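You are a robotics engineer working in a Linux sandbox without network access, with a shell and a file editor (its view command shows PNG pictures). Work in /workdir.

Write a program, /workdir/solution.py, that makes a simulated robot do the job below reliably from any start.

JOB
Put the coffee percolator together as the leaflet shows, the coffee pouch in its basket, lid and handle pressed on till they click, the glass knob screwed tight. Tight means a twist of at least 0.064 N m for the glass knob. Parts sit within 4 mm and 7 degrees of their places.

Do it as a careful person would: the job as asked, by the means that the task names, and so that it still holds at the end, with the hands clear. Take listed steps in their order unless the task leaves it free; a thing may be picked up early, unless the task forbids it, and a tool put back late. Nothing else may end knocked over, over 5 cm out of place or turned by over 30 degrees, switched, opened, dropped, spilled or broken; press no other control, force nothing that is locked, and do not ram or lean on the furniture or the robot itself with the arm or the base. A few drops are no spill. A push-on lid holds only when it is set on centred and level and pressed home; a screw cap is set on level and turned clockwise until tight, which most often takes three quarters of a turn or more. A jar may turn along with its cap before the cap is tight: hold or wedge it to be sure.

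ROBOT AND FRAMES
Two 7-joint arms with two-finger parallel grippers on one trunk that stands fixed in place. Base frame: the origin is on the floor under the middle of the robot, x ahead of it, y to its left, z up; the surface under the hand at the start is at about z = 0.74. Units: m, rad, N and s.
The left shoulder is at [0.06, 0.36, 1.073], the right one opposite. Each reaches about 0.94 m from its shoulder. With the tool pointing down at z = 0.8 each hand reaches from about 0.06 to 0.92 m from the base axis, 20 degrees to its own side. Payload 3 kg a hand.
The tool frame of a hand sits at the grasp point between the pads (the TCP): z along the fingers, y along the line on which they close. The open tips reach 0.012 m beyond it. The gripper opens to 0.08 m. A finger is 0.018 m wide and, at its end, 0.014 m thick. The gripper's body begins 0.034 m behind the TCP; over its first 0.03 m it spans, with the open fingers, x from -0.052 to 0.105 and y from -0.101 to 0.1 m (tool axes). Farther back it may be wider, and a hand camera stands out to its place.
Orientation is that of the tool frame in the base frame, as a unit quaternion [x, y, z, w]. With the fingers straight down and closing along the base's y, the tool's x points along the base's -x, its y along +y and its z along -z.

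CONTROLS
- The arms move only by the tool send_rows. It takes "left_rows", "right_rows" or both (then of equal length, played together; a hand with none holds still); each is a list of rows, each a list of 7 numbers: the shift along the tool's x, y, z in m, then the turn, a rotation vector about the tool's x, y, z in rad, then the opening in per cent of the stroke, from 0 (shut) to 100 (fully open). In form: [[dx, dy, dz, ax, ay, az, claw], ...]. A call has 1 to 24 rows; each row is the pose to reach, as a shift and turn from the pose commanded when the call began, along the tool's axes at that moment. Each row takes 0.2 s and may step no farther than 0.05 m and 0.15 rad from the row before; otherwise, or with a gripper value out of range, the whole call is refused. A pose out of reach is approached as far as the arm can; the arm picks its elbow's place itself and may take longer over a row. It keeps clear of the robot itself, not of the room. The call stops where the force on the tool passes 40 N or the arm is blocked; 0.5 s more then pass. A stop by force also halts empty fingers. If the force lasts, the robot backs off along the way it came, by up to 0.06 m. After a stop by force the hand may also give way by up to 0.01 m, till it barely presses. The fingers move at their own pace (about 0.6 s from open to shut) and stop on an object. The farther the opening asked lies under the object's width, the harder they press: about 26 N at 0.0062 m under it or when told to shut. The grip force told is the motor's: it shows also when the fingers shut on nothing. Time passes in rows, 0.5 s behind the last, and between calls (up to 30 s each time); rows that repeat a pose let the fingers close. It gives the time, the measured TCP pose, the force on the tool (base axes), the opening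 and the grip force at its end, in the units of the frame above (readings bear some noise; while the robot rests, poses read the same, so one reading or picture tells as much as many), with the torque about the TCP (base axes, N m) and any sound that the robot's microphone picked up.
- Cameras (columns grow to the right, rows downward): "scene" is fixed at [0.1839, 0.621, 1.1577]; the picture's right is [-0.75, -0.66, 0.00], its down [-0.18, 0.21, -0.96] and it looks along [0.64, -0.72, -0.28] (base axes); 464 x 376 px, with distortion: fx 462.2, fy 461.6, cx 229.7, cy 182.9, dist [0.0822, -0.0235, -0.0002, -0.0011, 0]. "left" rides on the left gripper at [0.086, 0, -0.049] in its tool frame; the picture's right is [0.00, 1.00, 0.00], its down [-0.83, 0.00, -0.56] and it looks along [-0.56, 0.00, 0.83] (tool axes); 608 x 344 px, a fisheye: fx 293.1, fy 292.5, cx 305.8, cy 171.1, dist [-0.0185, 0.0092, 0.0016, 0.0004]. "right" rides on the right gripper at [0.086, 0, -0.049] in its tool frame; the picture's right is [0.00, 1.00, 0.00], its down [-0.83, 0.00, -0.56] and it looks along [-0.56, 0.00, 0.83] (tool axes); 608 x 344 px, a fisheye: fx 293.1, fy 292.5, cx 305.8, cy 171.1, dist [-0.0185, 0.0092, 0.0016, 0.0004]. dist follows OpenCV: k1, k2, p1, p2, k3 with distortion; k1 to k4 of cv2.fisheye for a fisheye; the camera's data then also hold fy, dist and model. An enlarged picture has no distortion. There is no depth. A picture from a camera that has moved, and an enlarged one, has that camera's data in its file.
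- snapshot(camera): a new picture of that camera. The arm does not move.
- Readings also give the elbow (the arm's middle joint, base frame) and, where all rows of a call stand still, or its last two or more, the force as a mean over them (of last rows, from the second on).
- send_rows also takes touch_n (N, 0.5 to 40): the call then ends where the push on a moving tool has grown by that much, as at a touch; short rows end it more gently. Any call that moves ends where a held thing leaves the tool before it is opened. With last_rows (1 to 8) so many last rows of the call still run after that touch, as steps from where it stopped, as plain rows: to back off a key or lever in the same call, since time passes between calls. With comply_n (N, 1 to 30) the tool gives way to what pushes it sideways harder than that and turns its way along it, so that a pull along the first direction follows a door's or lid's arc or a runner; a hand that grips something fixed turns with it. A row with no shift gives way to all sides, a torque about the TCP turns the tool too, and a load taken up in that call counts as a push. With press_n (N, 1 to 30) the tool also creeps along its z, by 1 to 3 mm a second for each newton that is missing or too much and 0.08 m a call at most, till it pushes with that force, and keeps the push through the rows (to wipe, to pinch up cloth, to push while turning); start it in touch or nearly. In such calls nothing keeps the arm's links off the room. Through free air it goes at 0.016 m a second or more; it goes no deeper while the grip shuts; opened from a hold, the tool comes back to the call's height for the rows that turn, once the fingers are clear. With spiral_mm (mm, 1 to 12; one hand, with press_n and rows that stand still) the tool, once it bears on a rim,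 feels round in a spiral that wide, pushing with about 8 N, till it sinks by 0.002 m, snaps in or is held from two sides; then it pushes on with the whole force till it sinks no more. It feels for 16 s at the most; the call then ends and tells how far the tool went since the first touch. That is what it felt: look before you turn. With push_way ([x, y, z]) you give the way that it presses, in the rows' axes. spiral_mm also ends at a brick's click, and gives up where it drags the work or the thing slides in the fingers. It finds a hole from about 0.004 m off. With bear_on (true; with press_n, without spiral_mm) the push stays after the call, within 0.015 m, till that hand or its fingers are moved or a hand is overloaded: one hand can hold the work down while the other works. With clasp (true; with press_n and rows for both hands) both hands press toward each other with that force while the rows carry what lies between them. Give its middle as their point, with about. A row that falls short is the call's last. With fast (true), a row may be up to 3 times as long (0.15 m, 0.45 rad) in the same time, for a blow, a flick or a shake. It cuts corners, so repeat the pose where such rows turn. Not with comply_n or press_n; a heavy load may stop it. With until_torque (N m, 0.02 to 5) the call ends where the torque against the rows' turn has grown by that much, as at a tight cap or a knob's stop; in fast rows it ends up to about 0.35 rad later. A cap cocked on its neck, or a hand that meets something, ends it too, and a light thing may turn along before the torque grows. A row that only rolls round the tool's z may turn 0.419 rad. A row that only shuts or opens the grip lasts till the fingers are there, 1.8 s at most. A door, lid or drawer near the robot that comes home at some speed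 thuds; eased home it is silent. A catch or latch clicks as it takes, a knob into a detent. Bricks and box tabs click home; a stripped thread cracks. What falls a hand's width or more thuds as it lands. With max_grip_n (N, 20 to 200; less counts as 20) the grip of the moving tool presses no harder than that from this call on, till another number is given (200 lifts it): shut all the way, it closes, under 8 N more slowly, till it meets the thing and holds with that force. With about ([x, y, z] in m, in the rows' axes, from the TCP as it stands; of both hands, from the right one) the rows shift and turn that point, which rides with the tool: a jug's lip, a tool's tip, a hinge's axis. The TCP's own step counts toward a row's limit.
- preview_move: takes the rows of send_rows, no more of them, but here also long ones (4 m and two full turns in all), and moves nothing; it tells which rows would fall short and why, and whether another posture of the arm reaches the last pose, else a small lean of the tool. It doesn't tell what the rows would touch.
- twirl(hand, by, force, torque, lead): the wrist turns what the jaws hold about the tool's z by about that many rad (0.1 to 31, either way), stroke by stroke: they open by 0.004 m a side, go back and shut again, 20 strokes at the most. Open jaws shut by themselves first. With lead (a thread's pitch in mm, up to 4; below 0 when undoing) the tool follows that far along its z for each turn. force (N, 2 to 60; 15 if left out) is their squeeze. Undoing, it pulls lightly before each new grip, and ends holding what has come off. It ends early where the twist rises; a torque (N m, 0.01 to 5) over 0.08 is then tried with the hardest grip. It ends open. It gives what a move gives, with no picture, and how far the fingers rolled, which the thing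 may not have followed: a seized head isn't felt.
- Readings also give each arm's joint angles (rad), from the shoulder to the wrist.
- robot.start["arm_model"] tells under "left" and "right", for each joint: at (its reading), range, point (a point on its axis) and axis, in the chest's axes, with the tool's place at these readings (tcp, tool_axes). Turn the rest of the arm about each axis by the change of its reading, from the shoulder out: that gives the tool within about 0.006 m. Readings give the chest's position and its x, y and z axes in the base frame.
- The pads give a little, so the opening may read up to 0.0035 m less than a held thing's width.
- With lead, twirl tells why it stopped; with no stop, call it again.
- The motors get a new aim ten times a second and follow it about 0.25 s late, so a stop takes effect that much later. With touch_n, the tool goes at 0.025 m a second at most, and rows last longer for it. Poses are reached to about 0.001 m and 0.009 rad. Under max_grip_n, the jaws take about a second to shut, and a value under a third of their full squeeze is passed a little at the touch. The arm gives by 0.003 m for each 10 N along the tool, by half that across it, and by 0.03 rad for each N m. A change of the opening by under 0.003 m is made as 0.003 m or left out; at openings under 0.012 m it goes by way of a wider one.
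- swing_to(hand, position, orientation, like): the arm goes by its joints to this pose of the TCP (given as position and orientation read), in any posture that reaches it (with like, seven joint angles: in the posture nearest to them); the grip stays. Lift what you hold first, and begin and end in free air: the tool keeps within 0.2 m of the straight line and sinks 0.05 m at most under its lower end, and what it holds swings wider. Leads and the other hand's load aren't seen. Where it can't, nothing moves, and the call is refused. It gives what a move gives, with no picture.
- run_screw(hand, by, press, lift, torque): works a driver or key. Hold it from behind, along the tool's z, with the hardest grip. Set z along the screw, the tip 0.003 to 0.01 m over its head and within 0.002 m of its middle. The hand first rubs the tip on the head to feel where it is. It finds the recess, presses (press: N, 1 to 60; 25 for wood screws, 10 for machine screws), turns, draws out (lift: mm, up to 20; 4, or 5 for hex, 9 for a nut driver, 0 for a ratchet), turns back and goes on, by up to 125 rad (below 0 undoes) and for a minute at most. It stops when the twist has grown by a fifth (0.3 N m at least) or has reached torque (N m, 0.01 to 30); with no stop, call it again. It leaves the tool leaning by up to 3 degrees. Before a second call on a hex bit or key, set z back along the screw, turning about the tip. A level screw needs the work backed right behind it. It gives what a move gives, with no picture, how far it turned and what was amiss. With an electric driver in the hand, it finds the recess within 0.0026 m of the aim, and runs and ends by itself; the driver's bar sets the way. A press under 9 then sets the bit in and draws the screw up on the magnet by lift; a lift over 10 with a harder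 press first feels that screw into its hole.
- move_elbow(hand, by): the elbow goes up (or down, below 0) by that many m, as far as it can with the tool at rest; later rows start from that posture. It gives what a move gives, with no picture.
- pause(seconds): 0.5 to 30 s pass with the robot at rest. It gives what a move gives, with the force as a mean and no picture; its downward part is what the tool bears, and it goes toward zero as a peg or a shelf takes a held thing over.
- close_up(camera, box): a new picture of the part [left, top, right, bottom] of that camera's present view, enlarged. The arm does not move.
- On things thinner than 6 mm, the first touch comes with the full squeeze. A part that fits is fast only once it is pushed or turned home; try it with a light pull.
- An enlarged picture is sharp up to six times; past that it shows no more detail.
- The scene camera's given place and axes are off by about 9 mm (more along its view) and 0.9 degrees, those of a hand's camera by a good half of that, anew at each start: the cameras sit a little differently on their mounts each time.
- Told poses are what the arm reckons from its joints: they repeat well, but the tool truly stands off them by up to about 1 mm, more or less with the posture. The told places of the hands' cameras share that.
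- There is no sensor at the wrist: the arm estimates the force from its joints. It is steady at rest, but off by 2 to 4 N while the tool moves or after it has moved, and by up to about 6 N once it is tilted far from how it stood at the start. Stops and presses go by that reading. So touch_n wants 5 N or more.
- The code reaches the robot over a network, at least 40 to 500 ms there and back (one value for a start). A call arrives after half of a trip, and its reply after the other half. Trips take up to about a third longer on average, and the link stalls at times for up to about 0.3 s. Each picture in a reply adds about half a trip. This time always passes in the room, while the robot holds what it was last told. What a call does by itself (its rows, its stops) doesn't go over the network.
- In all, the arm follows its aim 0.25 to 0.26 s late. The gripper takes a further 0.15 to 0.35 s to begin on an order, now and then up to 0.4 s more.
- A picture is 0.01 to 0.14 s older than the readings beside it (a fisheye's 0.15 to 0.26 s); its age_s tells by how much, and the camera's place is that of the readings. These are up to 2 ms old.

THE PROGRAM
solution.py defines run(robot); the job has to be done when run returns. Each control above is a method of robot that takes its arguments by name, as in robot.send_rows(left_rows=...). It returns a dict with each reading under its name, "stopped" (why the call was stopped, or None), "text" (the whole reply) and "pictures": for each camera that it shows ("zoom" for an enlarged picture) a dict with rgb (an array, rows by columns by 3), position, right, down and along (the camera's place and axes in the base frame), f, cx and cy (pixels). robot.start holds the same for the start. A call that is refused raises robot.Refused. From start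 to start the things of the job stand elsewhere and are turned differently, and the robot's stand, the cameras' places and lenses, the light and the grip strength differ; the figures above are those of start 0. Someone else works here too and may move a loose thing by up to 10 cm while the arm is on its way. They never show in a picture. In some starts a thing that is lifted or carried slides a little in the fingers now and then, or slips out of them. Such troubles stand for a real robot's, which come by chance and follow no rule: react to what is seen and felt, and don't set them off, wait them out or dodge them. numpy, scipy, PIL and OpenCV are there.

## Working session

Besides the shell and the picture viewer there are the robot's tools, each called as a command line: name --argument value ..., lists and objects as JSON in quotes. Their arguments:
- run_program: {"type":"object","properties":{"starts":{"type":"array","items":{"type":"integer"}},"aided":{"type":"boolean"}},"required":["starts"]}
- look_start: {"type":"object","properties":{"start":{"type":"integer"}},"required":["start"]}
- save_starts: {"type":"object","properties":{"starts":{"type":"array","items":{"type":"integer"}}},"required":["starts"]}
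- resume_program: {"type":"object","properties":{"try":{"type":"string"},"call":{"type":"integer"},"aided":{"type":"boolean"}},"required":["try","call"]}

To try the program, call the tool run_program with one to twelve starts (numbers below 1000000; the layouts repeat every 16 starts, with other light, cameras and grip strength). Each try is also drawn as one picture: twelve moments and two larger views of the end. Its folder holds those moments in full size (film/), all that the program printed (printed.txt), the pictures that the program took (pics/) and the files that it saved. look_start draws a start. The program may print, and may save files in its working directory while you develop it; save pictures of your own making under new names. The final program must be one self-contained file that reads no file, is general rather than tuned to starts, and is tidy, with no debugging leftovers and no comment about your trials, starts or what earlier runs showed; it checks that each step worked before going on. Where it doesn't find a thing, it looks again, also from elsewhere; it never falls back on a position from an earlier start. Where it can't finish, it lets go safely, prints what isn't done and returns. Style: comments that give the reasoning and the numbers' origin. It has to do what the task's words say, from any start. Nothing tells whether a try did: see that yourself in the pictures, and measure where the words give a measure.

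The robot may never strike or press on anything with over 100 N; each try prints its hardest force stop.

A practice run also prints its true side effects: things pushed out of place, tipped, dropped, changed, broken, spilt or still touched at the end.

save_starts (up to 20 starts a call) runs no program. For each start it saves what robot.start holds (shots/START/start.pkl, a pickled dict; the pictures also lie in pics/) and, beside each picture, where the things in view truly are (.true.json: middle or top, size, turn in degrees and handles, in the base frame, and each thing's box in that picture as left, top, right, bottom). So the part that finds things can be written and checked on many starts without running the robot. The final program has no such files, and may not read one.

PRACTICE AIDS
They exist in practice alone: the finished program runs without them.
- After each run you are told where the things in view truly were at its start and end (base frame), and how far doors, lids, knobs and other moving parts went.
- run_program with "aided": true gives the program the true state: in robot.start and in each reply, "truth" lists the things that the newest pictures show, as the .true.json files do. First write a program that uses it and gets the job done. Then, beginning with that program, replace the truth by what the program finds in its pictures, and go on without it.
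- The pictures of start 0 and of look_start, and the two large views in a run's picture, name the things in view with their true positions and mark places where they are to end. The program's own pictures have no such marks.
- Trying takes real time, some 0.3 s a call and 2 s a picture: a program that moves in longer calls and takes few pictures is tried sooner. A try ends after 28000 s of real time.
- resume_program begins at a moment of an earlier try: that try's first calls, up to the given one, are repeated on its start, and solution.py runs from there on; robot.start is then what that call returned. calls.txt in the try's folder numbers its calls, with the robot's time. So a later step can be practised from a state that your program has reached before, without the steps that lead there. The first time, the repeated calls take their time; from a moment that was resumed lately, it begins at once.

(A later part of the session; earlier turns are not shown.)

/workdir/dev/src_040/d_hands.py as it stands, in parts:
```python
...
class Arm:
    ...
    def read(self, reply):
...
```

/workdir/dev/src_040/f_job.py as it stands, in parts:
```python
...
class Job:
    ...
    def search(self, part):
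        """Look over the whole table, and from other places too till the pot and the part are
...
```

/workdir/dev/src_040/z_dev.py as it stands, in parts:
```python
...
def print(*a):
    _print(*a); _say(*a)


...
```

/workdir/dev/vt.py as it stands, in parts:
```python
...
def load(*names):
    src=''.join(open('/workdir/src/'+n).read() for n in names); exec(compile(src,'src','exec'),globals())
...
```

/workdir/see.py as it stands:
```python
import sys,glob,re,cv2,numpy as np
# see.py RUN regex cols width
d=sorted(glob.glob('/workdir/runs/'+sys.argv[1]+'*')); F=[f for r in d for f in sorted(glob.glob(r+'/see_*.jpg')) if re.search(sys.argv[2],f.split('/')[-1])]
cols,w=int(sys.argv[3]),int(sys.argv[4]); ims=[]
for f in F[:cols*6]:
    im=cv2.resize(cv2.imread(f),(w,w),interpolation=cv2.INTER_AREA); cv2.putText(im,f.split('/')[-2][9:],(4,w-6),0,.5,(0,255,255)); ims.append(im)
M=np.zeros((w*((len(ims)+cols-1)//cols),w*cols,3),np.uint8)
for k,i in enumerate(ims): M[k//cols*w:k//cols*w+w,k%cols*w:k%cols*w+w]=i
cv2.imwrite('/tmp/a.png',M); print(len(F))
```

run_program --starts '[32,16,18,22,38,42,44,46,49,51,53,55]' --aided true

```text
start 32: the program ran to its end; ended at 918 s after 471 calls; force stops 0; side effects: none; picture: runs/040_start32/film.png
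truly, at the start (base frame, m): percolator pot middle [0.68, -0.021, 0.809], turned 46.0 degrees; pump stem middle [0.736, 0.21, 0.811], turned 137.0 degrees; basket spring middle [0.709, 0.136, 0.749], turned 103.0 degrees; coffee basket middle [0.864, 0.112, 0.76], turned -179.0 degrees; coffee pouch middle [0.848, 0.255, 0.753], turned 118.0 degrees; spreader plate middle [0.619, -0.358, 0.748], turned 165.0 degrees; percolator lid middle [0.758, -0.317, 0.756], turned -27.0 degrees; glass knob middle [0.704, -0.452, 0.756], turned 92.0 degrees; wooden handle middle [0.854, -0.064, 0.753], turned 90.0 degrees; burner grate middle [0.735, 0.728, 0.965], turned 0.0 degrees; burner cap middle [0.734, 0.728, 0.954], turned 0.0 degrees
truly, at the end (base frame, m): percolator pot middle [0.686, -0.011, 0.809], turned -104.0 degrees; pump stem middle [0.686, -0.013, 0.815], turned 74.0 degrees; basket spring middle [0.685, -0.014, 0.815], turned 67.0 degrees; coffee basket middle [0.686, -0.014, 0.844], turned 18.0 degrees; coffee pouch middle [0.686, -0.016, 0.84], turned 35.0 degrees; spreader plate middle [0.686, -0.014, 0.872], turned -67.0 degrees; percolator lid middle [0.685, -0.013, 0.887], turned 98.0 degrees; glass knob middle [0.685, -0.013, 0.913], turned -6.0 degrees; wooden handle middle [0.665, -0.097, 0.817], turned -128.0 degrees; burner grate middle [0.735, 0.728, 0.965], turned 0.0 degrees; burner cap middle [0.734, 0.728, 0.954], turned 0.0 degrees
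truly, parts that move: red gift box left inner wall turns from 90 (shut) to 0 (open) degrees: -0 at the start, -0 to -0 on the way, -0 at the end; red gift box left wall top turns from 90 (shut) to 0 (open) degrees: -0 at the start, -0 to -0 on the way, -0 at the end; red gift box left outer wall turns from 90 (shut) to 0 (open) degrees: -0 at the start, -0 to -0 on the way, -0 at the end; red gift box left back ear turns from 90 (shut) to 0 (open) degrees: 0 at the start, 0 to 0 on the way, 0 at the end; red gift box left front ear turns from 90 (shut) to 0 (open) degrees: -0 at the start, -0 to -0 on the way, -0 at the end; red gift box left lid wing turns from 90 (shut) to 0 (open) degrees: 0 at the start, 0 to 0 on the way, 0 at the end
The percolator is put together.

start 16: the program ran to its end; ended at 936 s after 515 calls; force stops 0; side effects: none; picture: runs/040_start16/film.png
truly, at the start (base frame, m): percolator pot middle [0.68, -0.021, 0.809], turned 46.0 degrees; pump stem middle [0.736, 0.21, 0.811], turned 137.0 degrees; basket spring middle [0.709, 0.136, 0.749], turned 103.0 degrees; coffee basket middle [0.864, 0.112, 0.76], turned -179.0 degrees; coffee pouch middle [0.848, 0.255, 0.753], turned 118.0 degrees; spreader plate middle [0.619, -0.358, 0.748], turned 165.0 degrees; percolator lid middle [0.758, -0.317, 0.756], turned -27.0 degrees; glass knob middle [0.704, -0.452, 0.756], turned 92.0 degrees; wooden handle middle [0.854, -0.064, 0.753], turned 90.0 degrees
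truly, at the end (base frame, m): percolator pot middle [0.696, -0.008, 0.809], turned -104.0 degrees; pump stem middle [0.695, -0.011, 0.815], turned 73.0 degrees; basket spring middle [0.695, -0.011, 0.815], turned 63.0 degrees; coffee basket middle [0.695, -0.012, 0.844], turned 56.0 degrees; coffee pouch middle [0.695, -0.011, 0.84], turned 36.0 degrees; spreader plate middle [0.695, -0.011, 0.872], turned -65.0 degrees; percolator lid middle [0.695, -0.011, 0.887], turned 103.0 degrees; glass knob middle [0.695, -0.011, 0.913], turned -5.0 degrees; wooden handle middle [0.675, -0.094, 0.817], turned -128.0 degrees; burner grate middle [0.735, 0.728, 0.965], turned 0.0 degrees; burner cap middle [0.734, 0.728, 0.954], turned 0.0 degrees
truly, parts that move: red gift box left inner wall turns from 90 (shut) to 0 (open) degrees: -0 at the start, -0 to -0 on the way, -0 at the end; red gift box left wall top turns from 90 (shut) to 0 (open) degrees: -0 at the start, -0 to -0 on the way, -0 at the end; red gift box left outer wall turns from 90 (shut) to 0 (open) degrees: -0 at the start, -0 to -0 on the way, -0 at the end; red gift box left back ear turns from 90 (shut) to 0 (open) degrees: 0 at the start, 0 to 0 on the way, 0 at the end; red gift box left front ear turns from 90 (shut) to 0 (open) degrees: -0 at the start, -0 to -0 on the way, -0 at the end; red gift box left lid wing turns from 90 (shut) to 0 (open) degrees: 0 at the start, 0 to 0 on the way, 0 at the end
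Trouble: the handle is not in the fingers.
The percolator is put together.

start 18: the program ran to its end; ended at 1064 s after 541 calls; force stops 0; side effects: none; picture: runs/040_start18/film.png
truly, at the start (base frame, m): percolator pot middle [0.695, -0.063, 0.809], turned -7.0 degrees; pump stem middle [0.767, 0.091, 0.811], turned -100.0 degrees; basket spring middle [0.845, -0.007, 0.749], turned -70.0 degrees; coffee basket middle [0.691, 0.241, 0.76], turned -136.0 degrees; coffee pouch middle [0.606, 0.067, 0.753], turned -77.0 degrees; spreader plate middle [0.807, -0.446, 0.748], turned 122.0 degrees; percolator lid middle [0.812, -0.249, 0.756], turned 86.0 degrees; glass knob middle [0.712, -0.261, 0.756], turned 53.0 degrees; wooden handle middle [0.616, -0.388, 0.753], turned -23.0 degrees
truly, at the end (base frame, m): percolator pot middle [0.647, -0.087, 0.809], turned -88.0 degrees; pump stem middle [0.648, -0.089, 0.815], turned -88.0 degrees; basket spring middle [0.649, -0.09, 0.815], turned -85.0 degrees; coffee basket middle [0.649, -0.09, 0.844], turned -136.0 degrees; coffee pouch middle [0.65, -0.091, 0.84], turned 13.0 degrees; spreader plate middle [0.649, -0.089, 0.872], turned -15.0 degrees; percolator lid middle [0.647, -0.09, 0.887], turned -52.0 degrees; glass knob middle [0.647, -0.09, 0.913], turned 157.0 degrees; wooden handle middle [0.651, -0.176, 0.817], turned -38.0 degrees; burner grate middle [0.735, 0.728, 0.965], turned 0.0 degrees; burner cap middle [0.734, 0.728, 0.954], turned 0.0 degrees
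truly, parts that move: red gift box left inner wall turns from 90 (shut) to 0 (open) degrees: -0 at the start, -0 to -0 on the way, -0 at the end; red gift box left wall top turns from 90 (shut) to 0 (open) degrees: -0 at the start, -0 to -0 on the way, -0 at the end; red gift box left back ear turns from 90 (shut) to 0 (open) degrees: 0 at the start, 0 to 0 on the way, 0 at the end; red gift box left lid wing turns from 90 (shut) to 0 (open) degrees: 0 at the start, 0 to 0 on the way, 0 at the end; red gift box left outer wall turns from 90 (shut) to 0 (open) degrees: -0 at the start, -0 to -0 on the way, -0 at the end; red gift box left front ear turns from 90 (shut) to 0 (open) degrees: -0 at the start, -0 to -0 on the way, -0 at the end
Trouble: the pouch is not where it was seen.
Trouble: the left arm stopped: stopped in row 21 (right hand): the held thing left the tool; the commanded pose is now the measured one.
The percolator is put together.

start 22: the program ran to its end; ended at 1114 s after 515 calls; force stops 0; side effects: none; picture: runs/040_start22/film.png
truly, at the start (base frame, m): percolator pot middle [0.671, 0.03, 0.809], turned 85.0 degrees; pump stem middle [0.792, -0.066, 0.811], turned -2.0 degrees; basket spring middle [0.775, 0.097, 0.749], turned 19.0 degrees; coffee basket middle [0.646, 0.275, 0.76], turned 10.0 degrees; coffee pouch middle [0.762, 0.289, 0.753], turned 131.0 degrees; spreader plate middle [0.669, -0.404, 0.748], turned -159.0 degrees; percolator lid middle [0.743, -0.27, 0.756], turned -96.0 degrees; glass knob middle [0.699, -0.148, 0.756], turned -117.0 degrees; wooden handle middle [0.863, -0.189, 0.753], turned -135.0 degrees
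truly, at the end (base frame, m): percolator pot middle [0.674, 0.036, 0.809], turned -103.0 degrees; pump stem middle [0.673, 0.035, 0.815], turned 106.0 degrees; basket spring middle [0.672, 0.034, 0.815], turned 3.0 degrees; coffee basket middle [0.673, 0.035, 0.844], turned -131.0 degrees; coffee pouch middle [0.673, 0.035, 0.84], turned 27.0 degrees; spreader plate middle [0.673, 0.035, 0.872], turned -55.0 degrees; percolator lid middle [0.673, 0.034, 0.887], turned -17.0 degrees; glass knob middle [0.673, 0.034, 0.913], turned 24.0 degrees; wooden handle middle [0.654, -0.05, 0.817], turned -81.0 degrees; burner grate middle [0.735, 0.728, 0.965], turned 0.0 degrees; burner cap middle [0.734, 0.728, 0.954], turned 0.0 degrees
truly, parts that move: red gift box left inner wall turns from 90 (shut) to 0 (open) degrees: -0 at the start, -0 to -0 on the way, -0 at the end; red gift box left wall top turns from 90 (shut) to 0 (open) degrees: -0 at the start, -0 to -0 on the way, -0 at the end; red gift box left outer wall turns from 90 (shut) to 0 (open) degrees: -0 at the start, -0 to -0 on the way, -0 at the end; red gift box left front ear turns from 90 (shut) to 0 (open) degrees: -0 at the start, -0 to -0 on the way, -0 at the end; red gift box left back ear turns from 90 (shut) to 0 (open) degrees: 0 at the start, 0 to 0 on the way, 0 at the end
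Trouble: the left hand met something on its way down.
Trouble: the lid is not in the fingers.
The percolator is put together.

start 38: the program ran to its end; ended at 935 s after 454 calls; force stops 0; side effects: none; picture: runs/040_start38/film.png
truly, at the start (base frame, m): percolator pot middle [0.671, 0.03, 0.809], turned 85.0 degrees; pump stem middle [0.792, -0.066, 0.811], turned -2.0 degrees; basket spring middle [0.775, 0.097, 0.749], turned 19.0 degrees; coffee basket middle [0.646, 0.275, 0.76], turned 10.0 degrees; coffee pouch middle [0.762, 0.289, 0.753], turned 131.0 degrees; spreader plate middle [0.669, -0.404, 0.748], turned -159.0 degrees; percolator lid middle [0.743, -0.27, 0.756], turned -96.0 degrees; glass knob middle [0.699, -0.148, 0.756], turned -117.0 degrees; wooden handle middle [0.863, -0.189, 0.753], turned -135.0 degrees
truly, at the end (base frame, m): percolator pot middle [0.675, 0.034, 0.809], turned -104.0 degrees; pump stem middle [0.675, 0.033, 0.815], turned 105.0 degrees; basket spring middle [0.675, 0.033, 0.815], turned 2.0 degrees; coffee basket middle [0.674, 0.033, 0.844], turned -90.0 degrees; coffee pouch middle [0.673, 0.032, 0.84], turned 28.0 degrees; spreader plate middle [0.675, 0.033, 0.872], turned -56.0 degrees; percolator lid middle [0.675, 0.032, 0.887], turned -8.0 degrees; glass knob middle [0.675, 0.032, 0.913], turned 27.0 degrees; wooden handle middle [0.654, -0.052, 0.817], turned -96.0 degrees; burner grate middle [0.735, 0.728, 0.965], turned 0.0 degrees; burner cap middle [0.734, 0.728, 0.954], turned 0.0 degrees
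truly, parts that move: red gift box left inner wall turns from 90 (shut) to 0 (open) degrees: -0 at the start, -0 to -0 on the way, -0 at the end; red gift box left wall top turns from 90 (shut) to 0 (open) degrees: -0 at the start, -0 to -0 on the way, -0 at the end; red gift box left outer wall turns from 90 (shut) to 0 (open) degrees: -0 at the start, -0 to -0 on the way, -0 at the end; red gift box left front ear turns from 90 (shut) to 0 (open) degrees: -0 at the start, -0 to -0 on the way, -0 at the end; red gift box left back ear turns from 90 (shut) to 0 (open) degrees: 0 at the start, 0 to 0 on the way, 0 at the end
The percolator is put together.

start 42: the program ran to its end; ended at 990 s after 466 calls; force stops 0; side effects: none; picture: runs/040_start42/film.png
truly, at the start (base frame, m): percolator pot middle [0.77, -0.089, 0.809], turned -21.0 degrees; pump stem middle [0.667, 0.201, 0.811], turned 175.0 degrees; basket spring middle [0.796, 0.277, 0.749], turned -8.0 degrees; coffee basket middle [0.595, 0.006, 0.76], turned -7.0 degrees; coffee pouch middle [0.774, 0.165, 0.753], turned -74.0 degrees; spreader plate middle [0.601, -0.358, 0.748], turned 35.0 degrees; percolator lid middle [0.741, -0.312, 0.756], turned 13.0 degrees; glass knob middle [0.706, -0.439, 0.756], turned 26.0 degrees; wooden handle middle [0.843, -0.36, 0.753], turned -71.0 degrees
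truly, at the end (base frame, m): percolator pot middle [0.645, 0.004, 0.809], turned -102.0 degrees; pump stem middle [0.646, 0.002, 0.815], turned 171.0 degrees; basket spring middle [0.645, 0.001, 0.815], turned -53.0 degrees; coffee basket middle [0.645, 0.001, 0.844], turned 84.0 degrees; coffee pouch middle [0.646, 0.002, 0.84], turned -80.0 degrees; spreader plate middle [0.646, 0.002, 0.872], turned -131.0 degrees; percolator lid middle [0.645, 0.002, 0.887], turned -108.0 degrees; glass knob middle [0.645, 0.002, 0.913], turned 120.0 degrees; wooden handle middle [0.626, -0.082, 0.817], turned -129.0 degrees; burner grate middle [0.735, 0.728, 0.965], turned 0.0 degrees; burner cap middle [0.734, 0.728, 0.954], turned 0.0 degrees
truly, parts that move: red gift box left inner wall turns from 90 (shut) to 0 (open) degrees: -0 at the start, -0 to -0 on the way, -0 at the end; red gift box left wall top turns from 90 (shut) to 0 (open) degrees: -0 at the start, -0 to -0 on the way, -0 at the end; red gift box left outer wall turns from 90 (shut) to 0 (open) degrees: -0 at the start, -0 to -0 on the way, -0 at the end; red gift box left back ear turns from 90 (shut) to 0 (open) degrees: 0 at the start, 0 to 0 on the way, 0 at the end; red gift box left front ear turns from 90 (shut) to 0 (open) degrees: -0 at the start, -0 to -0 on the way, -0 at the end; red gift box left lid wing turns from 90 (shut) to 0 (open) degrees: 0 at the start, 0 to 0 on the way, 0 at the end
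Trouble: the handle is not in the fingers.
The percolator is put together.

start 44: the program ran to its end; ended at 868 s after 469 calls; force stops 0; side effects: none; picture: runs/040_start44/film.png
truly, at the start (base frame, m): percolator pot middle [0.688, -0.04, 0.809], turned -155.0 degrees; pump stem middle [0.595, 0.155, 0.811], turned -50.0 degrees; basket spring middle [0.626, 0.231, 0.749], turned 160.0 degrees; coffee basket middle [0.758, 0.133, 0.76], turned 94.0 degrees; coffee pouch middle [0.635, 0.335, 0.753], turned -78.0 degrees; spreader plate middle [0.609, -0.261, 0.748], turned -60.0 degrees; percolator lid middle [0.742, -0.259, 0.756], turned 8.0 degrees; glass knob middle [0.828, -0.348, 0.756], turned -91.0 degrees; wooden handle middle [0.571, -0.377, 0.753], turned -91.0 degrees
truly, at the end (base frame, m): percolator pot middle [0.688, -0.039, 0.809], turned -104.0 degrees; pump stem middle [0.687, -0.041, 0.815], turned 155.0 degrees; basket spring middle [0.686, -0.041, 0.815], turned -57.0 degrees; coffee basket middle [0.686, -0.041, 0.844], turned -79.0 degrees; coffee pouch middle [0.686, -0.042, 0.84], turned -40.0 degrees; spreader plate middle [0.686, -0.041, 0.872], turned -156.0 degrees; percolator lid middle [0.687, -0.041, 0.887], turned -28.0 degrees; glass knob middle [0.687, -0.041, 0.913], turned 136.0 degrees; wooden handle middle [0.667, -0.124, 0.817], turned -104.0 degrees; burner grate middle [0.735, 0.728, 0.965], turned 0.0 degrees; burner cap middle [0.734, 0.728, 0.954], turned 0.0 degrees
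truly, parts that move: red gift box left inner wall turns from 90 (shut) to 0 (open) degrees: -0 at the start, -0 to -0 on the way, -0 at the end; red gift box left wall top turns from 90 (shut) to 0 (open) degrees: -0 at the start, -0 to -0 on the way, -0 at the end
Trouble: the basket is not in the fingers.
The percolator is put together.

start 46: the program ran to its end; ended at 1008 s after 530 calls; force stops 0; side effects: none; picture: runs/040_start46/film.png
truly, at the start (base frame, m): percolator pot middle [0.765, -0.029, 0.809], turned -72.0 degrees; pump stem middle [0.606, -0.149, 0.811], turned -22.0 degrees; basket spring middle [0.845, 0.28, 0.749], turned 140.0 degrees; coffee basket middle [0.67, 0.211, 0.76], turned -153.0 degrees; coffee pouch middle [0.808, 0.178, 0.753], turned -161.0 degrees; spreader plate middle [0.707, -0.311, 0.748], turned 41.0 degrees; percolator lid middle [0.837, -0.339, 0.756], turned -90.0 degrees; glass knob middle [0.697, -0.46, 0.756], turned 6.0 degrees; wooden handle middle [0.796, -0.426, 0.753], turned -36.0 degrees
truly, at the end (base frame, m): percolator pot middle [0.663, 0.028, 0.809], turned -104.0 degrees; pump stem middle [0.663, 0.026, 0.815], turned -114.0 degrees; basket spring middle [0.662, 0.025, 0.815], turned -177.0 degrees; coffee basket middle [0.663, 0.026, 0.844], turned -125.0 degrees; coffee pouch middle [0.662, 0.026, 0.84], turned -129.0 degrees; spreader plate middle [0.663, 0.026, 0.872], turned -81.0 degrees; percolator lid middle [0.663, 0.026, 0.887], turned 172.0 degrees; glass knob middle [0.663, 0.026, 0.913], turned 32.0 degrees; wooden handle middle [0.642, -0.058, 0.817], turned -82.0 degrees; burner grate middle [0.735, 0.728, 0.965], turned 0.0 degrees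; burner cap middle [0.734, 0.728, 0.954], turned 0.0 degrees
truly, parts that move: red gift box left inner wall turns from 90 (shut) to 0 (open) degrees: -0 at the start, -0 to -0 on the way, -0 at the end; red gift box left wall top turns from 90 (shut) to 0 (open) degrees: -0 at the start, -0 to -0 on the way, -0 at the end; red gift box left outer wall turns from 90 (shut) to 0 (open) degrees: -0 at the start, -0 to -0 on the way, -0 at the end; red gift box left back ear turns from 90 (shut) to 0 (open) degrees: 0 at the start, 0 to 0 on the way, 0 at the end; red gift box left front ear turns from 90 (shut) to 0 (open) degrees: -0 at the start, -0 to -0 on the way, -0 at the end; red gift box left lid wing turns from 90 (shut) to 0 (open) degrees: 0 at the start, 0 to 0 on the way, 0 at the end
Trouble: the lid is not in the fingers.
Trouble: the handle is not in the fingers.
The percolator is put together.

start 49: the program ran to its end; ended at 1030 s after 491 calls; force stops 0; side effects: none; picture: runs/040_start49/film.png
truly, at the start (base frame, m): percolator pot middle [0.771, -0.012, 0.809], turned -47.0 degrees; pump stem middle [0.598, 0.026, 0.811], turned -23.0 degrees; basket spring middle [0.733, 0.147, 0.749], turned -54.0 degrees; coffee basket middle [0.619, 0.191, 0.76], turned 45.0 degrees; coffee pouch middle [0.847, 0.199, 0.753], turned 144.0 degrees; spreader plate middle [0.721, -0.269, 0.748], turned 118.0 degrees; percolator lid middle [0.902, -0.393, 0.756], turned 2.0 degrees; glass knob middle [0.736, -0.395, 0.756], turned 19.0 degrees; wooden handle middle [0.618, -0.224, 0.753], turned 80.0 degrees
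truly, at the end (base frame, m): percolator pot middle [0.727, -0.011, 0.809], turned -125.0 degrees; pump stem middle [0.726, -0.012, 0.815], turned 96.0 degrees; basket spring middle [0.726, -0.011, 0.815], turned 20.0 degrees; coffee basket middle [0.726, -0.011, 0.844], turned 122.0 degrees; coffee pouch middle [0.726, -0.011, 0.84], turned 138.0 degrees; spreader plate middle [0.726, -0.011, 0.872], turned -16.0 degrees; percolator lid middle [0.726, -0.013, 0.887], turned 173.0 degrees; glass knob middle [0.726, -0.013, 0.913], turned -13.0 degrees; wooden handle middle [0.676, -0.083, 0.817], turned -103.0 degrees; burner grate middle [0.735, 0.728, 0.965], turned 0.0 degrees; burner cap middle [0.734, 0.728, 0.954], turned 0.0 degrees
truly, parts that move: red gift box left inner wall turns from 90 (shut) to 0 (open) degrees: -0 at the start, -0 to -0 on the way, -0 at the end; red gift box left lid wing turns from 90 (shut) to 0 (open) degrees: 0 at the start, 0 to 0 on the way, 0 at the end; red gift box left wall top turns from 90 (shut) to 0 (open) degrees: -0 at the start, -0 to -0 on the way, -0 at the end; red gift box left back ear turns from 90 (shut) to 0 (open) degrees: 0 at the start, 0 to 0 on the way, 0 at the end; red gift box left outer wall turns from 90 (shut) to 0 (open) degrees: -0 at the start, -0 to -0 on the way, -0 at the end
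Trouble: the spring is not where it was seen.
The percolator is put together.

start 51: the program ran to its end; ended at 963 s after 482 calls; force stops 0; side effects: none; picture: runs/040_start51/film.png
truly, at the start (base frame, m): percolator pot middle [0.779, 0.019, 0.809], turned 57.0 degrees; pump stem middle [0.604, -0.047, 0.811], turned 18.0 degrees; basket spring middle [0.625, 0.034, 0.749], turned -47.0 degrees; coffee basket middle [0.629, 0.247, 0.76], turned -44.0 degrees; coffee pouch middle [0.795, 0.218, 0.753], turned 143.0 degrees; spreader plate middle [0.705, -0.161, 0.748], turned -9.0 degrees; percolator lid middle [0.762, -0.299, 0.756], turned -98.0 degrees; glass knob middle [0.896, -0.346, 0.756], turned 52.0 degrees; wooden handle middle [0.707, -0.429, 0.753], turned -19.0 degrees
truly, at the end (base frame, m): percolator pot middle [0.709, -0.007, 0.809], turned -104.0 degrees; pump stem middle [0.709, -0.009, 0.815], turned 81.0 degrees; basket spring middle [0.71, -0.009, 0.815], turned -24.0 degrees; coffee basket middle [0.709, -0.009, 0.844], turned -51.0 degrees; coffee pouch middle [0.709, -0.009, 0.84], turned 75.0 degrees; spreader plate middle [0.709, -0.009, 0.872], turned 28.0 degrees; percolator lid middle [0.708, -0.01, 0.887], turned 27.0 degrees; glass knob middle [0.708, -0.01, 0.913], turned -58.0 degrees; wooden handle middle [0.687, -0.093, 0.817], turned -109.0 degrees; burner grate middle [0.735, 0.728, 0.965], turned 0.0 degrees; burner cap middle [0.734, 0.728, 0.954], turned 0.0 degrees
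truly, parts that move: red gift box left inner wall turns from 90 (shut) to 0 (open) degrees: -0 at the start, -0 to -0 on the way, -0 at the end; red gift box left wall top turns from 90 (shut) to 0 (open) degrees: -0 at the start, -0 to -0 on the way, -0 at the end; red gift box left outer wall turns from 90 (shut) to 0 (open) degrees: -0 at the start, -0 to -0 on the way, -0 at the end; red gift box left back ear turns from 90 (shut) to 0 (open) degrees: 0 at the start, 0 to 0 on the way, 0 at the end; red gift box left front ear turns from 90 (shut) to 0 (open) degrees: -0 at the start, -0 to -0 on the way, -0 at the end
The percolator is put together.

start 53: the program ran to its end; ended at 896 s after 486 calls; force stops 0; side effects: none; picture: runs/040_start53/film.png
truly, at the start (base frame, m): percolator pot middle [0.789, -0.115, 0.809], turned -93.0 degrees; pump stem middle [0.63, -0.112, 0.811], turned -76.0 degrees; basket spring middle [0.8, 0.018, 0.749], turned 2.0 degrees; coffee basket middle [0.681, 0.313, 0.76], turned -149.0 degrees; coffee pouch middle [0.751, 0.169, 0.753], turned -146.0 degrees; spreader plate middle [0.671, -0.335, 0.748], turned 2.0 degrees; percolator lid middle [0.797, -0.354, 0.756], turned -89.0 degrees; glass knob middle [0.69, -0.471, 0.756], turned 88.0 degrees; wooden handle middle [0.634, -0.219, 0.753], turned -49.0 degrees; leaflet middle [1.007, -0.074, 0.873], turned -93.0 degrees
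truly, at the end (base frame, m): percolator pot middle [0.644, 0.076, 0.809], turned -103.0 degrees; pump stem middle [0.643, 0.073, 0.815], turned -138.0 degrees; basket spring middle [0.643, 0.074, 0.815], turned -62.0 degrees; coffee basket middle [0.643, 0.073, 0.844], turned -81.0 degrees; coffee pouch middle [0.643, 0.073, 0.84], turned 9.0 degrees; spreader plate middle [0.643, 0.074, 0.872], turned -83.0 degrees; percolator lid middle [0.643, 0.074, 0.887], turned -172.0 degrees; glass knob middle [0.643, 0.074, 0.913], turned 135.0 degrees; wooden handle middle [0.623, -0.01, 0.817], turned -107.0 degrees; burner grate middle [0.735, 0.728, 0.965], turned 0.0 degrees; burner cap middle [0.734, 0.728, 0.954], turned 0.0 degrees
truly, parts that move: red gift box left inner wall turns from 90 (shut) to 0 (open) degrees: -0 at the start, -0 to -0 on the way, -0 at the end; red gift box left wall top turns from 90 (shut) to 0 (open) degrees: -0 at the start, -0 to -0 on the way, -0 at the end; red gift box left outer wall turns from 90 (shut) to 0 (open) degrees: -0 at the start, -0 to -0 on the way, -0 at the end; red gift box left back ear turns from 90 (shut) to 0 (open) degrees: 0 at the start, 0 to 0 on the way, 0 at the end; red gift box left front ear turns from 90 (shut) to 0 (open) degrees: -0 at the start, -0 to -0 on the way, -0 at the end; red gift box left lid wing turns from 90 (shut) to 0 (open) degrees: 0 at the start, 0 to 0 on the way, 0 at the end
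The percolator is put together.

start 55: the program ran to its end; ended at 1154 s after 610 calls; force stops 0; side effects: none; picture: runs/040_start55/film.png
truly, at the start (base frame, m): percolator pot middle [0.782, -0.105, 0.809], turned -79.0 degrees; pump stem middle [0.856, 0.126, 0.811], turned -125.0 degrees; basket spring middle [0.722, 0.105, 0.749], turned 158.0 degrees; coffee basket middle [0.704, 0.195, 0.76], turned -118.0 degrees; coffee pouch middle [0.602, 0.075, 0.753], turned 88.0 degrees; spreader plate middle [0.781, -0.289, 0.748], turned -136.0 degrees; percolator lid middle [0.735, -0.471, 0.756], turned -158.0 degrees; glass knob middle [0.627, -0.324, 0.756], turned 131.0 degrees; wooden handle middle [0.624, -0.14, 0.753], turned -53.0 degrees
truly, at the end (base frame, m): percolator pot middle [0.71, -0.011, 0.809], turned -105.0 degrees; pump stem middle [0.71, -0.012, 0.815], turned -68.0 degrees; basket spring middle [0.711, -0.011, 0.815], turned 48.0 degrees; coffee basket middle [0.71, -0.012, 0.844], turned -49.0 degrees; coffee pouch middle [0.71, -0.011, 0.84], turned -130.0 degrees; spreader plate middle [0.71, -0.012, 0.872], turned 122.0 degrees; percolator lid middle [0.709, -0.013, 0.887], turned 118.0 degrees; glass knob middle [0.709, -0.013, 0.913], turned 151.0 degrees; wooden handle middle [0.687, -0.096, 0.817], turned -127.0 degrees; burner grate middle [0.735, 0.728, 0.965], turned 0.0 degrees; burner cap middle [0.734, 0.728, 0.954], turned 0.0 degrees
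truly, parts that move: red gift box left inner wall turns from 90 (shut) to 0 (open) degrees: -0 at the start, -0 to -0 on the way, -0 at the end; red gift box left wall top turns from 90 (shut) to 0 (open) degrees: -0 at the start, -0 to -0 on the way, -0 at the end; red gift box left outer wall turns from 90 (shut) to 0 (open) degrees: -0 at the start, -0 to -0 on the way, -0 at the end; red gift box left back ear turns from 90 (shut) to 0 (open) degrees: 0 at the start, 0 to 0 on the way, 0 at the end; red gift box left front ear turns from 90 (shut) to 0 (open) degrees: -0 at the start, -0 to -0 on the way, -0 at the end; red gift box left lid wing turns from 90 (shut) to 0 (open) degrees: 0 at the start, 0 to 0 on the way, 0 at the end
Trouble: the handle is not where it was seen.
The percolator is put together.
```

```bash
cd /workdir; for d in runs/040_*; do echo "$d snaps $(grep -c snap $d/dev.txt) thud $(grep -c thud $d/dev.txt) crack $(grep -c crack $d/dev.txt) WRONG $(grep -c WRONG $d/dev.txt) picks $(grep -c picked $d/dev.txt) lowered $(grep -c lowered $d/dev.txt) screw $(grep -c 'see screw' $d/dev.txt) $(grep END $d/dev.txt | cut -d' ' -f3-)"; done; grep -B14 -A6 "met something" runs/040_start22/dev.txt | cut -c1-210; echo; grep -B12 -A8 "held thing left the tool;" runs/040_start18/dev.txt | cut -c1-210; grep -h "WRONG" runs/040_*/dev.txt | cut -c1-200
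```

```text
runs/040_start16 snaps 2 thud 0 crack 0 WRONG 0 picks 13 lowered 9 screw 6 END real 776s cpu 49s
runs/040_start18 snaps 2 thud 0 crack 0 WRONG 0 picks 13 lowered 8 screw 5 END real 812s cpu 55s
runs/040_start22 snaps 2 thud 0 crack 0 WRONG 0 picks 10 lowered 8 screw 6 END real 886s cpu 61s
runs/040_start32 snaps 2 thud 0 crack 0 WRONG 0 picks 11 lowered 8 screw 6 END real 763s cpu 42s
runs/040_start38 snaps 2 thud 0 crack 0 WRONG 1 picks 9 lowered 8 screw 6 END real 759s cpu 40s
runs/040_start42 snaps 2 thud 0 crack 0 WRONG 0 picks 11 lowered 8 screw 5 END real 812s cpu 46s
runs/040_start44 snaps 2 thud 0 crack 0 WRONG 0 picks 9 lowered 8 screw 7 END real 759s cpu 45s
runs/040_start46 snaps 2 thud 0 crack 0 WRONG 0 picks 12 lowered 8 screw 8 END real 886s cpu 49s
runs/040_start49 snaps 2 thud 0 crack 0 WRONG 0 picks 12 lowered 8 screw 5 END real 821s cpu 52s
runs/040_start51 snaps 2 thud 0 crack 0 WRONG 0 picks 11 lowered 8 screw 6 END real 818s cpu 42s
runs/040_start53 snaps 2 thud 0 crack 0 WRONG 0 picks 10 lowered 8 screw 8 END real 797s cpu 41s
runs/040_start55 snaps 2 thud 0 crack 0 WRONG 0 picks 13 lowered 8 screw 8 END real 975s cpu 90s
[132 309s]   see measure_load spring m0.86 at [0.7009 0.0496 0.9136] moved [ 1.1 -0.8 -0. ] lean 0.0 err [-0.1 -1.4  0.1] tilt 0 TRUE-vs-grip(tool) [-1.4 -0.2  0.1]
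[133 309s]   see find_pot pot m0.87 at [0.6716 0.0321 0.7401] moved [ 1.4 -0.4  0.1] lean 0.0 err [0.4 0.1 0.1] tilt 0
[134 309s]   see aim stem m0.99 at [0.6721 0.0312 0.7441] moved [ 0.5 -0.9  0. ] lean 0.0 err [0.1 0.2 0.1] tilt 0
[142 321s]   settled in 7 [-0.13 -0.35  0.22] [ 0.  -0.3 -2.1]
[143 324s]   send l {'touch_n': 8} [0.6712 0.0307 0.8588] F [0.7, 2.5, 0.8] w 0.0145 
[143 324s] lowered: left 40.1 (entry 80.0 end 40.0) xy off [ 0.38 -0.88] hold [-0.9 -0.9 12.6] [ 0.003 -0.003 -1.   ]
[147 331s]   see find_pot pot m0.85 at [0.6719 0.0324 0.7399] moved [ 0.3  0.3 -0.1] lean 0.0 err [ 0.7  0.4 -0.1] tilt 0
[148 331s]   see is_seated spring m0.92 at [0.6732 0.0327 0.8059] moved [ 1.3  0.2 -0. ] lean 0.0 err [ 1.2  0.7 -0.6] tilt 0
[148 331s] seated spring True {'centre': [0.672, 0.032, 0.815], 'tilt': 0, 'foot_top_z': [0.806, 0.824]}
[153 344s]   swing left [0.415, -0.531, -0.557, 2.55, -0.307, 1.075, 0.075] 
[153 344s] === FIT basket
[157 352s]   see best basket m0.52 at [0.6465 0.2747 0.74  ] moved [-0.9 -0.1  0. ] lean 0.0 err [ 0.5 -0.3  0. ] tilt 0
[159 356s]   settled in 2 [-0.47 -0.54 -0.1 ] [-6.1 -1.5 -6.1]
[160 358s]   send l {'touch_n': 8} [0.6456 0.2742 0.7925] F [0.5, 1.6, 2.4] w 0.0295 stopped in row 9 (left hand): the force on the tool changed 
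[160 358s] Trouble: the left hand met something on its way down.
[165 369s]   swing left [-0.079, -0.452, -0.091, 2.56, -0.052, 1.033, -0.133] 
[174 389s]   swing left [-0.03, -0.456, -0.136, 2.56, -0.077, 1.037, -0.113] 
[180 402s]   pot yaw 84 85.0
[180 402s] survey 4 front 0.531 yaw 84 pot 0.77 (0.672,0.032) lid 1.38 (0.743,-0.269) pou 0.97 (0.764,0.288) pla 1.19 (0.668,-0.403) kno 1.39 (0.698,-0.147) han 1.11 (0.861,-0.187) bas 0.59 (0.662,0.335)
[182 413s]   swing right [-0.586, -0.482, 0.382, 2.552, 0.202, 1.056, -0.346] 
[190 431s]   swing left [-0.03, -0.45, -0.14, 2.552, -0.075, 1.045, -0.122] 

[448 847s] === FIT handle
[452 854s]   see best handle m0.77 at [ 0.6577 -0.4057  0.7523] moved [-0.6 -0.4  0.3] lean 0.4 err [ 0.4 -0.6 -0.2] tilt 89
[452 854s]   see best handle m0.30 at [ 0.6594 -0.4008  0.7518] moved [-0.7 -0.6 -0.2] lean 3.1 err [ 1.   1.5 -0.2] tilt 89
[452 854s]   see best handle m0.31 at [ 0.6576 -0.4062  0.7522] moved [1.6 3.9 0.2] lean 1.9 err [ 1.9  2.4 -0.2] tilt 89
[452 854s]   see best handle m0.43 at [ 0.5809 -0.3739  0.7541] moved [ 5.3 -2.8  2.1] lean 2.7 err [ 6.2 -3.  -0.2] tilt 89
[452 854s]   see best handle m0.31 at [ 0.5762 -0.3733  0.7507] moved [ 2.4  2.8 -1.3] lean 5.8 err [ 1.9 -1.5 -0.2] tilt 89
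[452 854s]   see best handle m0.27 at [ 0.5775 -0.37    0.7501] moved [-0.5 -3.7 -1.9] lean 5.6 err [ 2.2 -0.3 -0.2] tilt 89
[453 856s]   settled in 1 [ 0.07 -0.78 -0.2 ] [3.8 0.8 6.3]
[454 859s]   send r {'touch_n': 8} [ 0.5992 -0.3816  0.7543] F [0.0, -0.7, -0.2] w 0.042 
[455 860s]   send r {'max_grip_n': 200} [ 0.5991 -0.3816  0.7543] F [0.0, -0.7, -0.3] w 0.0244 
[455 860s] picked handle right tilt0 roll0 yaw-22 cost0.1 hold [-63.4   0.    2.4]
[458 874s]   send l {} [0.5795 0.1031 0.9982] F [1.5, 0.1, -0.4] w 0.0747 stopped in row 21 (right hand): the held thing left the tool
[458 874s] Trouble: the left arm stopped: stopped in row 21 (right hand): the held thing left the tool; the commanded pose is now the measured one.
[461 881s]   swing left [0.007, -0.457, -0.175, 2.559, -0.087, 1.035, -0.103] 
[466 895s]   swing right [-0.517, -0.475, 0.318, 2.559, 0.171, 1.044, -0.319] 
[475 913s]   swing left [0.068, -0.466, -0.23, 2.562, -0.124, 1.035, -0.075] 
[481 924s]   pot yaw -88 -88.0
[481 924s] survey 4 front 0.532 yaw -88 pot 0.78 (0.647,-0.088) han 1.17 (0.634,-0.287)
[481 924s] === FIT handle
[485 935s]   see best handle m0.66 at [ 0.6184 -0.3295  0.7508] moved [-0.1 -0.6 -1.2] lean 1.5 err [-0.  -0.6 -0.2] tilt 88
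[485 935s]   see best handle m0.56 at [ 0.619  -0.3297  0.7509] moved [-4.7  0.7 -1.1] lean 6.4 err [ 0.2 -0.6 -0.2] tilt 88
[21 46s] survey 4 WRONG handle true [0.863, -0.189, 0.753] front 0.525 yaw 84 pot 0.57 (0.671,0.027) lid 1.44 (0.735,-0.277) bas 0.95 (0.642,0.271) ste 1.01 (0.781,-0.075) pou 0.76 (0.759,0.287) pla 1
```

```bash
cd /workdir && grep -E "basket|survey" runs/040_start22/dev.txt | cut -c1-250 | head -24; grep -h "see best basket" runs/040_*/dev.txt | grep -o ' m[01]\.[0-9]*' | sort | tr -d '\n'; python3 see.py 040_start22 'basket' 5 300; grep -n "" runs/040_start22/calls.txt | sed -n 154,162p
```

```text
[21 46s] survey 4 front 0.533 yaw 84 pot 0.71 (0.669,0.032) lid 1.37 (0.749,-0.269) bas 0.99 (0.644,0.272) ste 1.08 (0.799,-0.064) pou 0.97 (0.758,0.287) pla 1.23 (0.678,-0.405) kno 1.39 (0.707,-0.148) han 1.04 (0.857,-0.189) spr 0.75 (0.771,0.098)
[88 203s] survey 4 front 0.531 yaw 84 pot 0.75 (0.672,0.032) lid 1.41 (0.742,-0.269) bas 1.01 (0.647,0.275) ste 1.02 (0.790,-0.065) pou 0.86 (0.764,0.289) pla 1.21 (0.668,-0.403) kno 1.40 (0.698,-0.148) han 1.03 (0.862,-0.187) spr 0.72 (0.776,0.096)
[153 344s] === FIT basket
[157 352s]   see best basket m0.52 at [0.6465 0.2747 0.74  ] moved [-0.9 -0.1  0. ] lean 0.0 err [ 0.5 -0.3  0. ] tilt 0
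[180 402s] survey 4 front 0.531 yaw 84 pot 0.77 (0.672,0.032) lid 1.38 (0.743,-0.269) pou 0.97 (0.764,0.288) pla 1.19 (0.668,-0.403) kno 1.39 (0.698,-0.147) han 1.11 (0.861,-0.187) bas 0.59 (0.662,0.335)
[196 444s] survey 8 front 0.531 yaw 84 pot 1.02 (0.672,0.032) lid 1.44 (0.742,-0.269) bas 0.88 (0.661,0.334) pou 0.99 (0.764,0.288) pla 1.19 (0.668,-0.403) kno 1.43 (0.697,-0.147) han 1.11 (0.861,-0.187)
[196 444s] === FIT basket
[202 467s]   see best basket m0.47 at [0.6608 0.3339 0.74  ] moved [-0.2 -0.4  0. ] lean 0.0 err [ 0.8 -0.1  0. ] tilt 0
[205 474s] picked basket left tilt0 roll0 yaw28 cost0.2 hold [-0.2  0.4 31.6]
[208 480s]   see measure_load basket m0.79 at [0.6798 0.0655 0.9147] moved [ 0.9 -1.5  0.9] lean 0.1 err [ 0.7 -0.4  0.7] tilt 0 TRUE-vs-grip(tool) [ 1.  -0.5 -0.2]
[224 504s]   see is_seated basket m0.87 at [0.6724 0.0312 0.8256] moved [ 0.6 -1.   1.1] lean 0.1 err [ 0.4 -0.8  1.6] tilt 0
[224 504s] seated basket True {'centre': [0.672, 0.032, 0.844], 'tilt': 0, 'foot_top_z': [0.824, 0.864]}
[317 690s] survey 4 front 0.531 yaw 84 pot 0.84 (0.672,0.032) lid 1.37 (0.736,-0.233) kno 1.40 (0.698,-0.147) han 0.94 (0.862,-0.188)
[515 1114s] FINAL pot [0.674, 0.036, 0.809] t0 stem [0.673, 0.035, 0.815] t0 spring [0.672, 0.034, 0.815] t0 basket [0.673, 0.035, 0.844] t0 pouch [0.673, 0.035, 0.84] t0 plate [0.673, 0.035, 0.872] t0 lid [0.673, 0.034, 0.887] t0 knob [0.673, 0.034,
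 m0.46 m0.46 m0.47 m0.47 m0.50 m0.52 m0.52 m0.52 m0.53 m0.57 m0.59 m0.61 m0.63 m0.74 m0.80 m0.86 m0.864
154:154 349.3 s send_rows
155:155 350.9 s send_rows
156:156 352.2 s pause
157:157 352.6 s close_up
158:158 354.5 s send_rows
159:159 355.5 s send_rows
160:160 358.1 s send_rows
161:161 359.1 s send_rows
162:162 360.2 s send_rows
```

View /tmp/a.png

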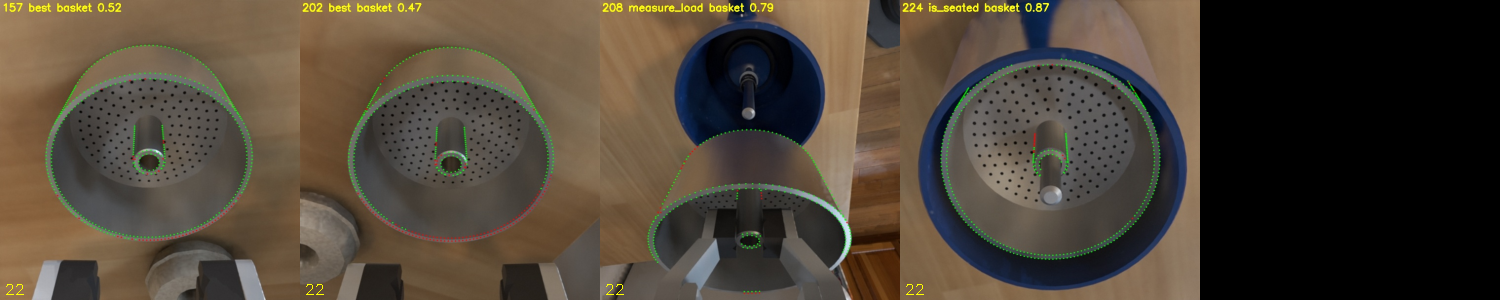

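```bash
cd /workdir && cat > dev/margins.py <<'E'
import pickle,glob,sys,itertools,numpy as np
H=dict(pot=.138,stem=.142,spring=.017,basket=.04,pouch=.026,plate=.016,lid=.032,knob=.033,handle=.0895)
R={}
for pat in sys.argv[1].split(','):
  for d in glob.glob('/workdir/runs/'+pat):
    L=pickle.load(open(d+'/log.pkl','rb'))
    for (c,w,n),g in itertools.groupby(L,key=lambda e:(e['call'],e['who'],e['name'])):
        e=max(g,key=lambda e:e['found'][2]); w={'best':'find'}.get(w,w)
        if n=='pin' or not e['truth']: R.setdefault((w,n),[[],[]])[0].append(e['found'][2]); continue
        m=e['found'][0]+e['found'][1]*H[n]/2; err=np.linalg.norm((m-e['truth']['centre'])[:2])
        R.setdefault((w,n),[[],[]])[int(err>.006)].append(e['found'][2] if err<=.006 else '%.2f(%s:%d,%.0f)'%(e['found'][2],d[14:].replace('start',''),c,err*1e3))
for k in sorted(R): print(*k,len(R[k][0]),np.round(sorted(R[k][0])[:5],2),'BAD',*sorted(R[k][1])[-5:])
E
python3 dev/margins.py '026_*,030_*,040_*'; grep -h swing runs/040_*/dev.txt | python3 -c "
import sys,re,numpy as np
for h in ('left','right'): pass
L=sys.stdin.read().split('\n')
import pickle
S=pickle.load(open('shots/0/start.pkl','rb'))
for h in ('left','right'):
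    A=np.array([eval(re.search(r'\[[^\]]*\] *(?=\$|s)',l[l.index('swing'):]).group(0)) for l in L if 'swing '+h in l]); print(h,len(A),A.min(0),A.max(0)); print([np.round(j['range'],2).tolist() for j in S['arm_model'][h]['joints']] if 'joints' in S['arm_model'][h] else S['arm_model'][h].keys())
"
```

```text
aim stem 142 [0.73 0.75 0.77 0.78 0.78] BAD
find basket 46 [0.46 0.46 0.47 0.47 0.49] BAD 0.09(030_43:193,36)
find handle 70 [0.34 0.6  0.62 0.62 0.63] BAD 0.34(040_55:517,58) 0.36(040_55:513,54) 0.37(040_55:509,58)
find knob 41 [0.87 0.92 0.92 0.93 0.94] BAD
find lid 40 [0.59 0.71 0.73 0.74 0.78] BAD
find plate 35 [0.43 0.46 0.46 0.47 0.5 ] BAD
find pot 24 [0.53 0.54 0.6  0.67 0.68] BAD
find pouch 46 [0.69 0.7  0.71 0.72 0.73] BAD 0.25(040_18:231,77)
find spring 53 [0.91 0.91 0.92 0.92 0.92] BAD 0.14(030_32:108,35) 0.17(040_49:139,73) 0.19(030_35:127,48) 0.26(026_15:152,59) 0.31(026_8:176,155)
find stem 45 [0.7  0.73 0.75 0.76 0.78] BAD
find_pin pin 32 [0.74 0.74 0.76 0.78 0.79] BAD
find_pot lid 397 [0.64 0.65 0.69 0.69 0.69] BAD
find_pot pot 406 [0.65 0.66 0.69 0.71 0.71] BAD 0.12(030_47:42,91)
is_seated basket 35 [0.86 0.86 0.87 0.87 0.88] BAD
is_seated handle 32 [0.73 0.74 0.78 0.79 0.79] BAD 0.17(030_45:406,284) 0.21(030_32:524,252) 0.24(030_45:401,273) 0.34(030_32:519,247)
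is_seated knob 35 [0.92 0.93 0.94 0.94 0.94] BAD
is_seated lid 35 [0.72 0.75 0.75 0.79 0.8 ] BAD
is_seated plate 35 [0.86 0.9  0.9  0.9  0.91] BAD
is_seated pouch 35 [0.87 0.88 0.88 0.88 0.89] BAD
is_seated spring 35 [0.92 0.93 0.94 0.94 0.94] BAD
is_seated stem 36 [0.91 0.92 0.92 0.92 0.93] BAD
measure_load basket 35 [0.76 0.79 0.8  0.81 0.81] BAD
measure_load handle 32 [0.83 0.87 0.87 0.88 0.88] BAD
measure_load knob 34 [0.62 0.65 0.69 0.72 0.73] BAD 0.73(030_34:281,8)
measure_load lid 35 [0.59 0.65 0.66 0.7  0.71] BAD
measure_load plate 35 [0.72 0.72 0.73 0.73 0.73] BAD
measure_load pouch 32 [0.56 0.57 0.58 0.58 0.59] BAD 0.45(040_44:222,8) 0.58(030_36:195,8) 0.58(040_42:196,10)
measure_load spring 37 [0.86 0.89 0.89 0.89 0.89] BAD
measure_load stem 36 [0.7  0.73 0.73 0.73 0.75] BAD
screw knob 220 [0.77 0.8  0.81 0.82 0.83] BAD
left 119 [-1.15  -0.726 -0.768  2.529 -0.471  1.025 -0.654] [ 0.663 -0.449  0.88   2.569  0.579  1.185  0.211]
dict_keys(['at', 'range', 'point', 'axis', 'slides', 'tcp', 'tool_axes'])
right 109 [-2.344 -0.62  -0.646  2.517 -0.656  1.025 -0.555] [0.517 0.799 2.264 2.569 0.454 1.244 0.363]
dict_keys(['at', 'range', 'point', 'axis', 'slides', 'tcp', 'tool_axes'])
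```

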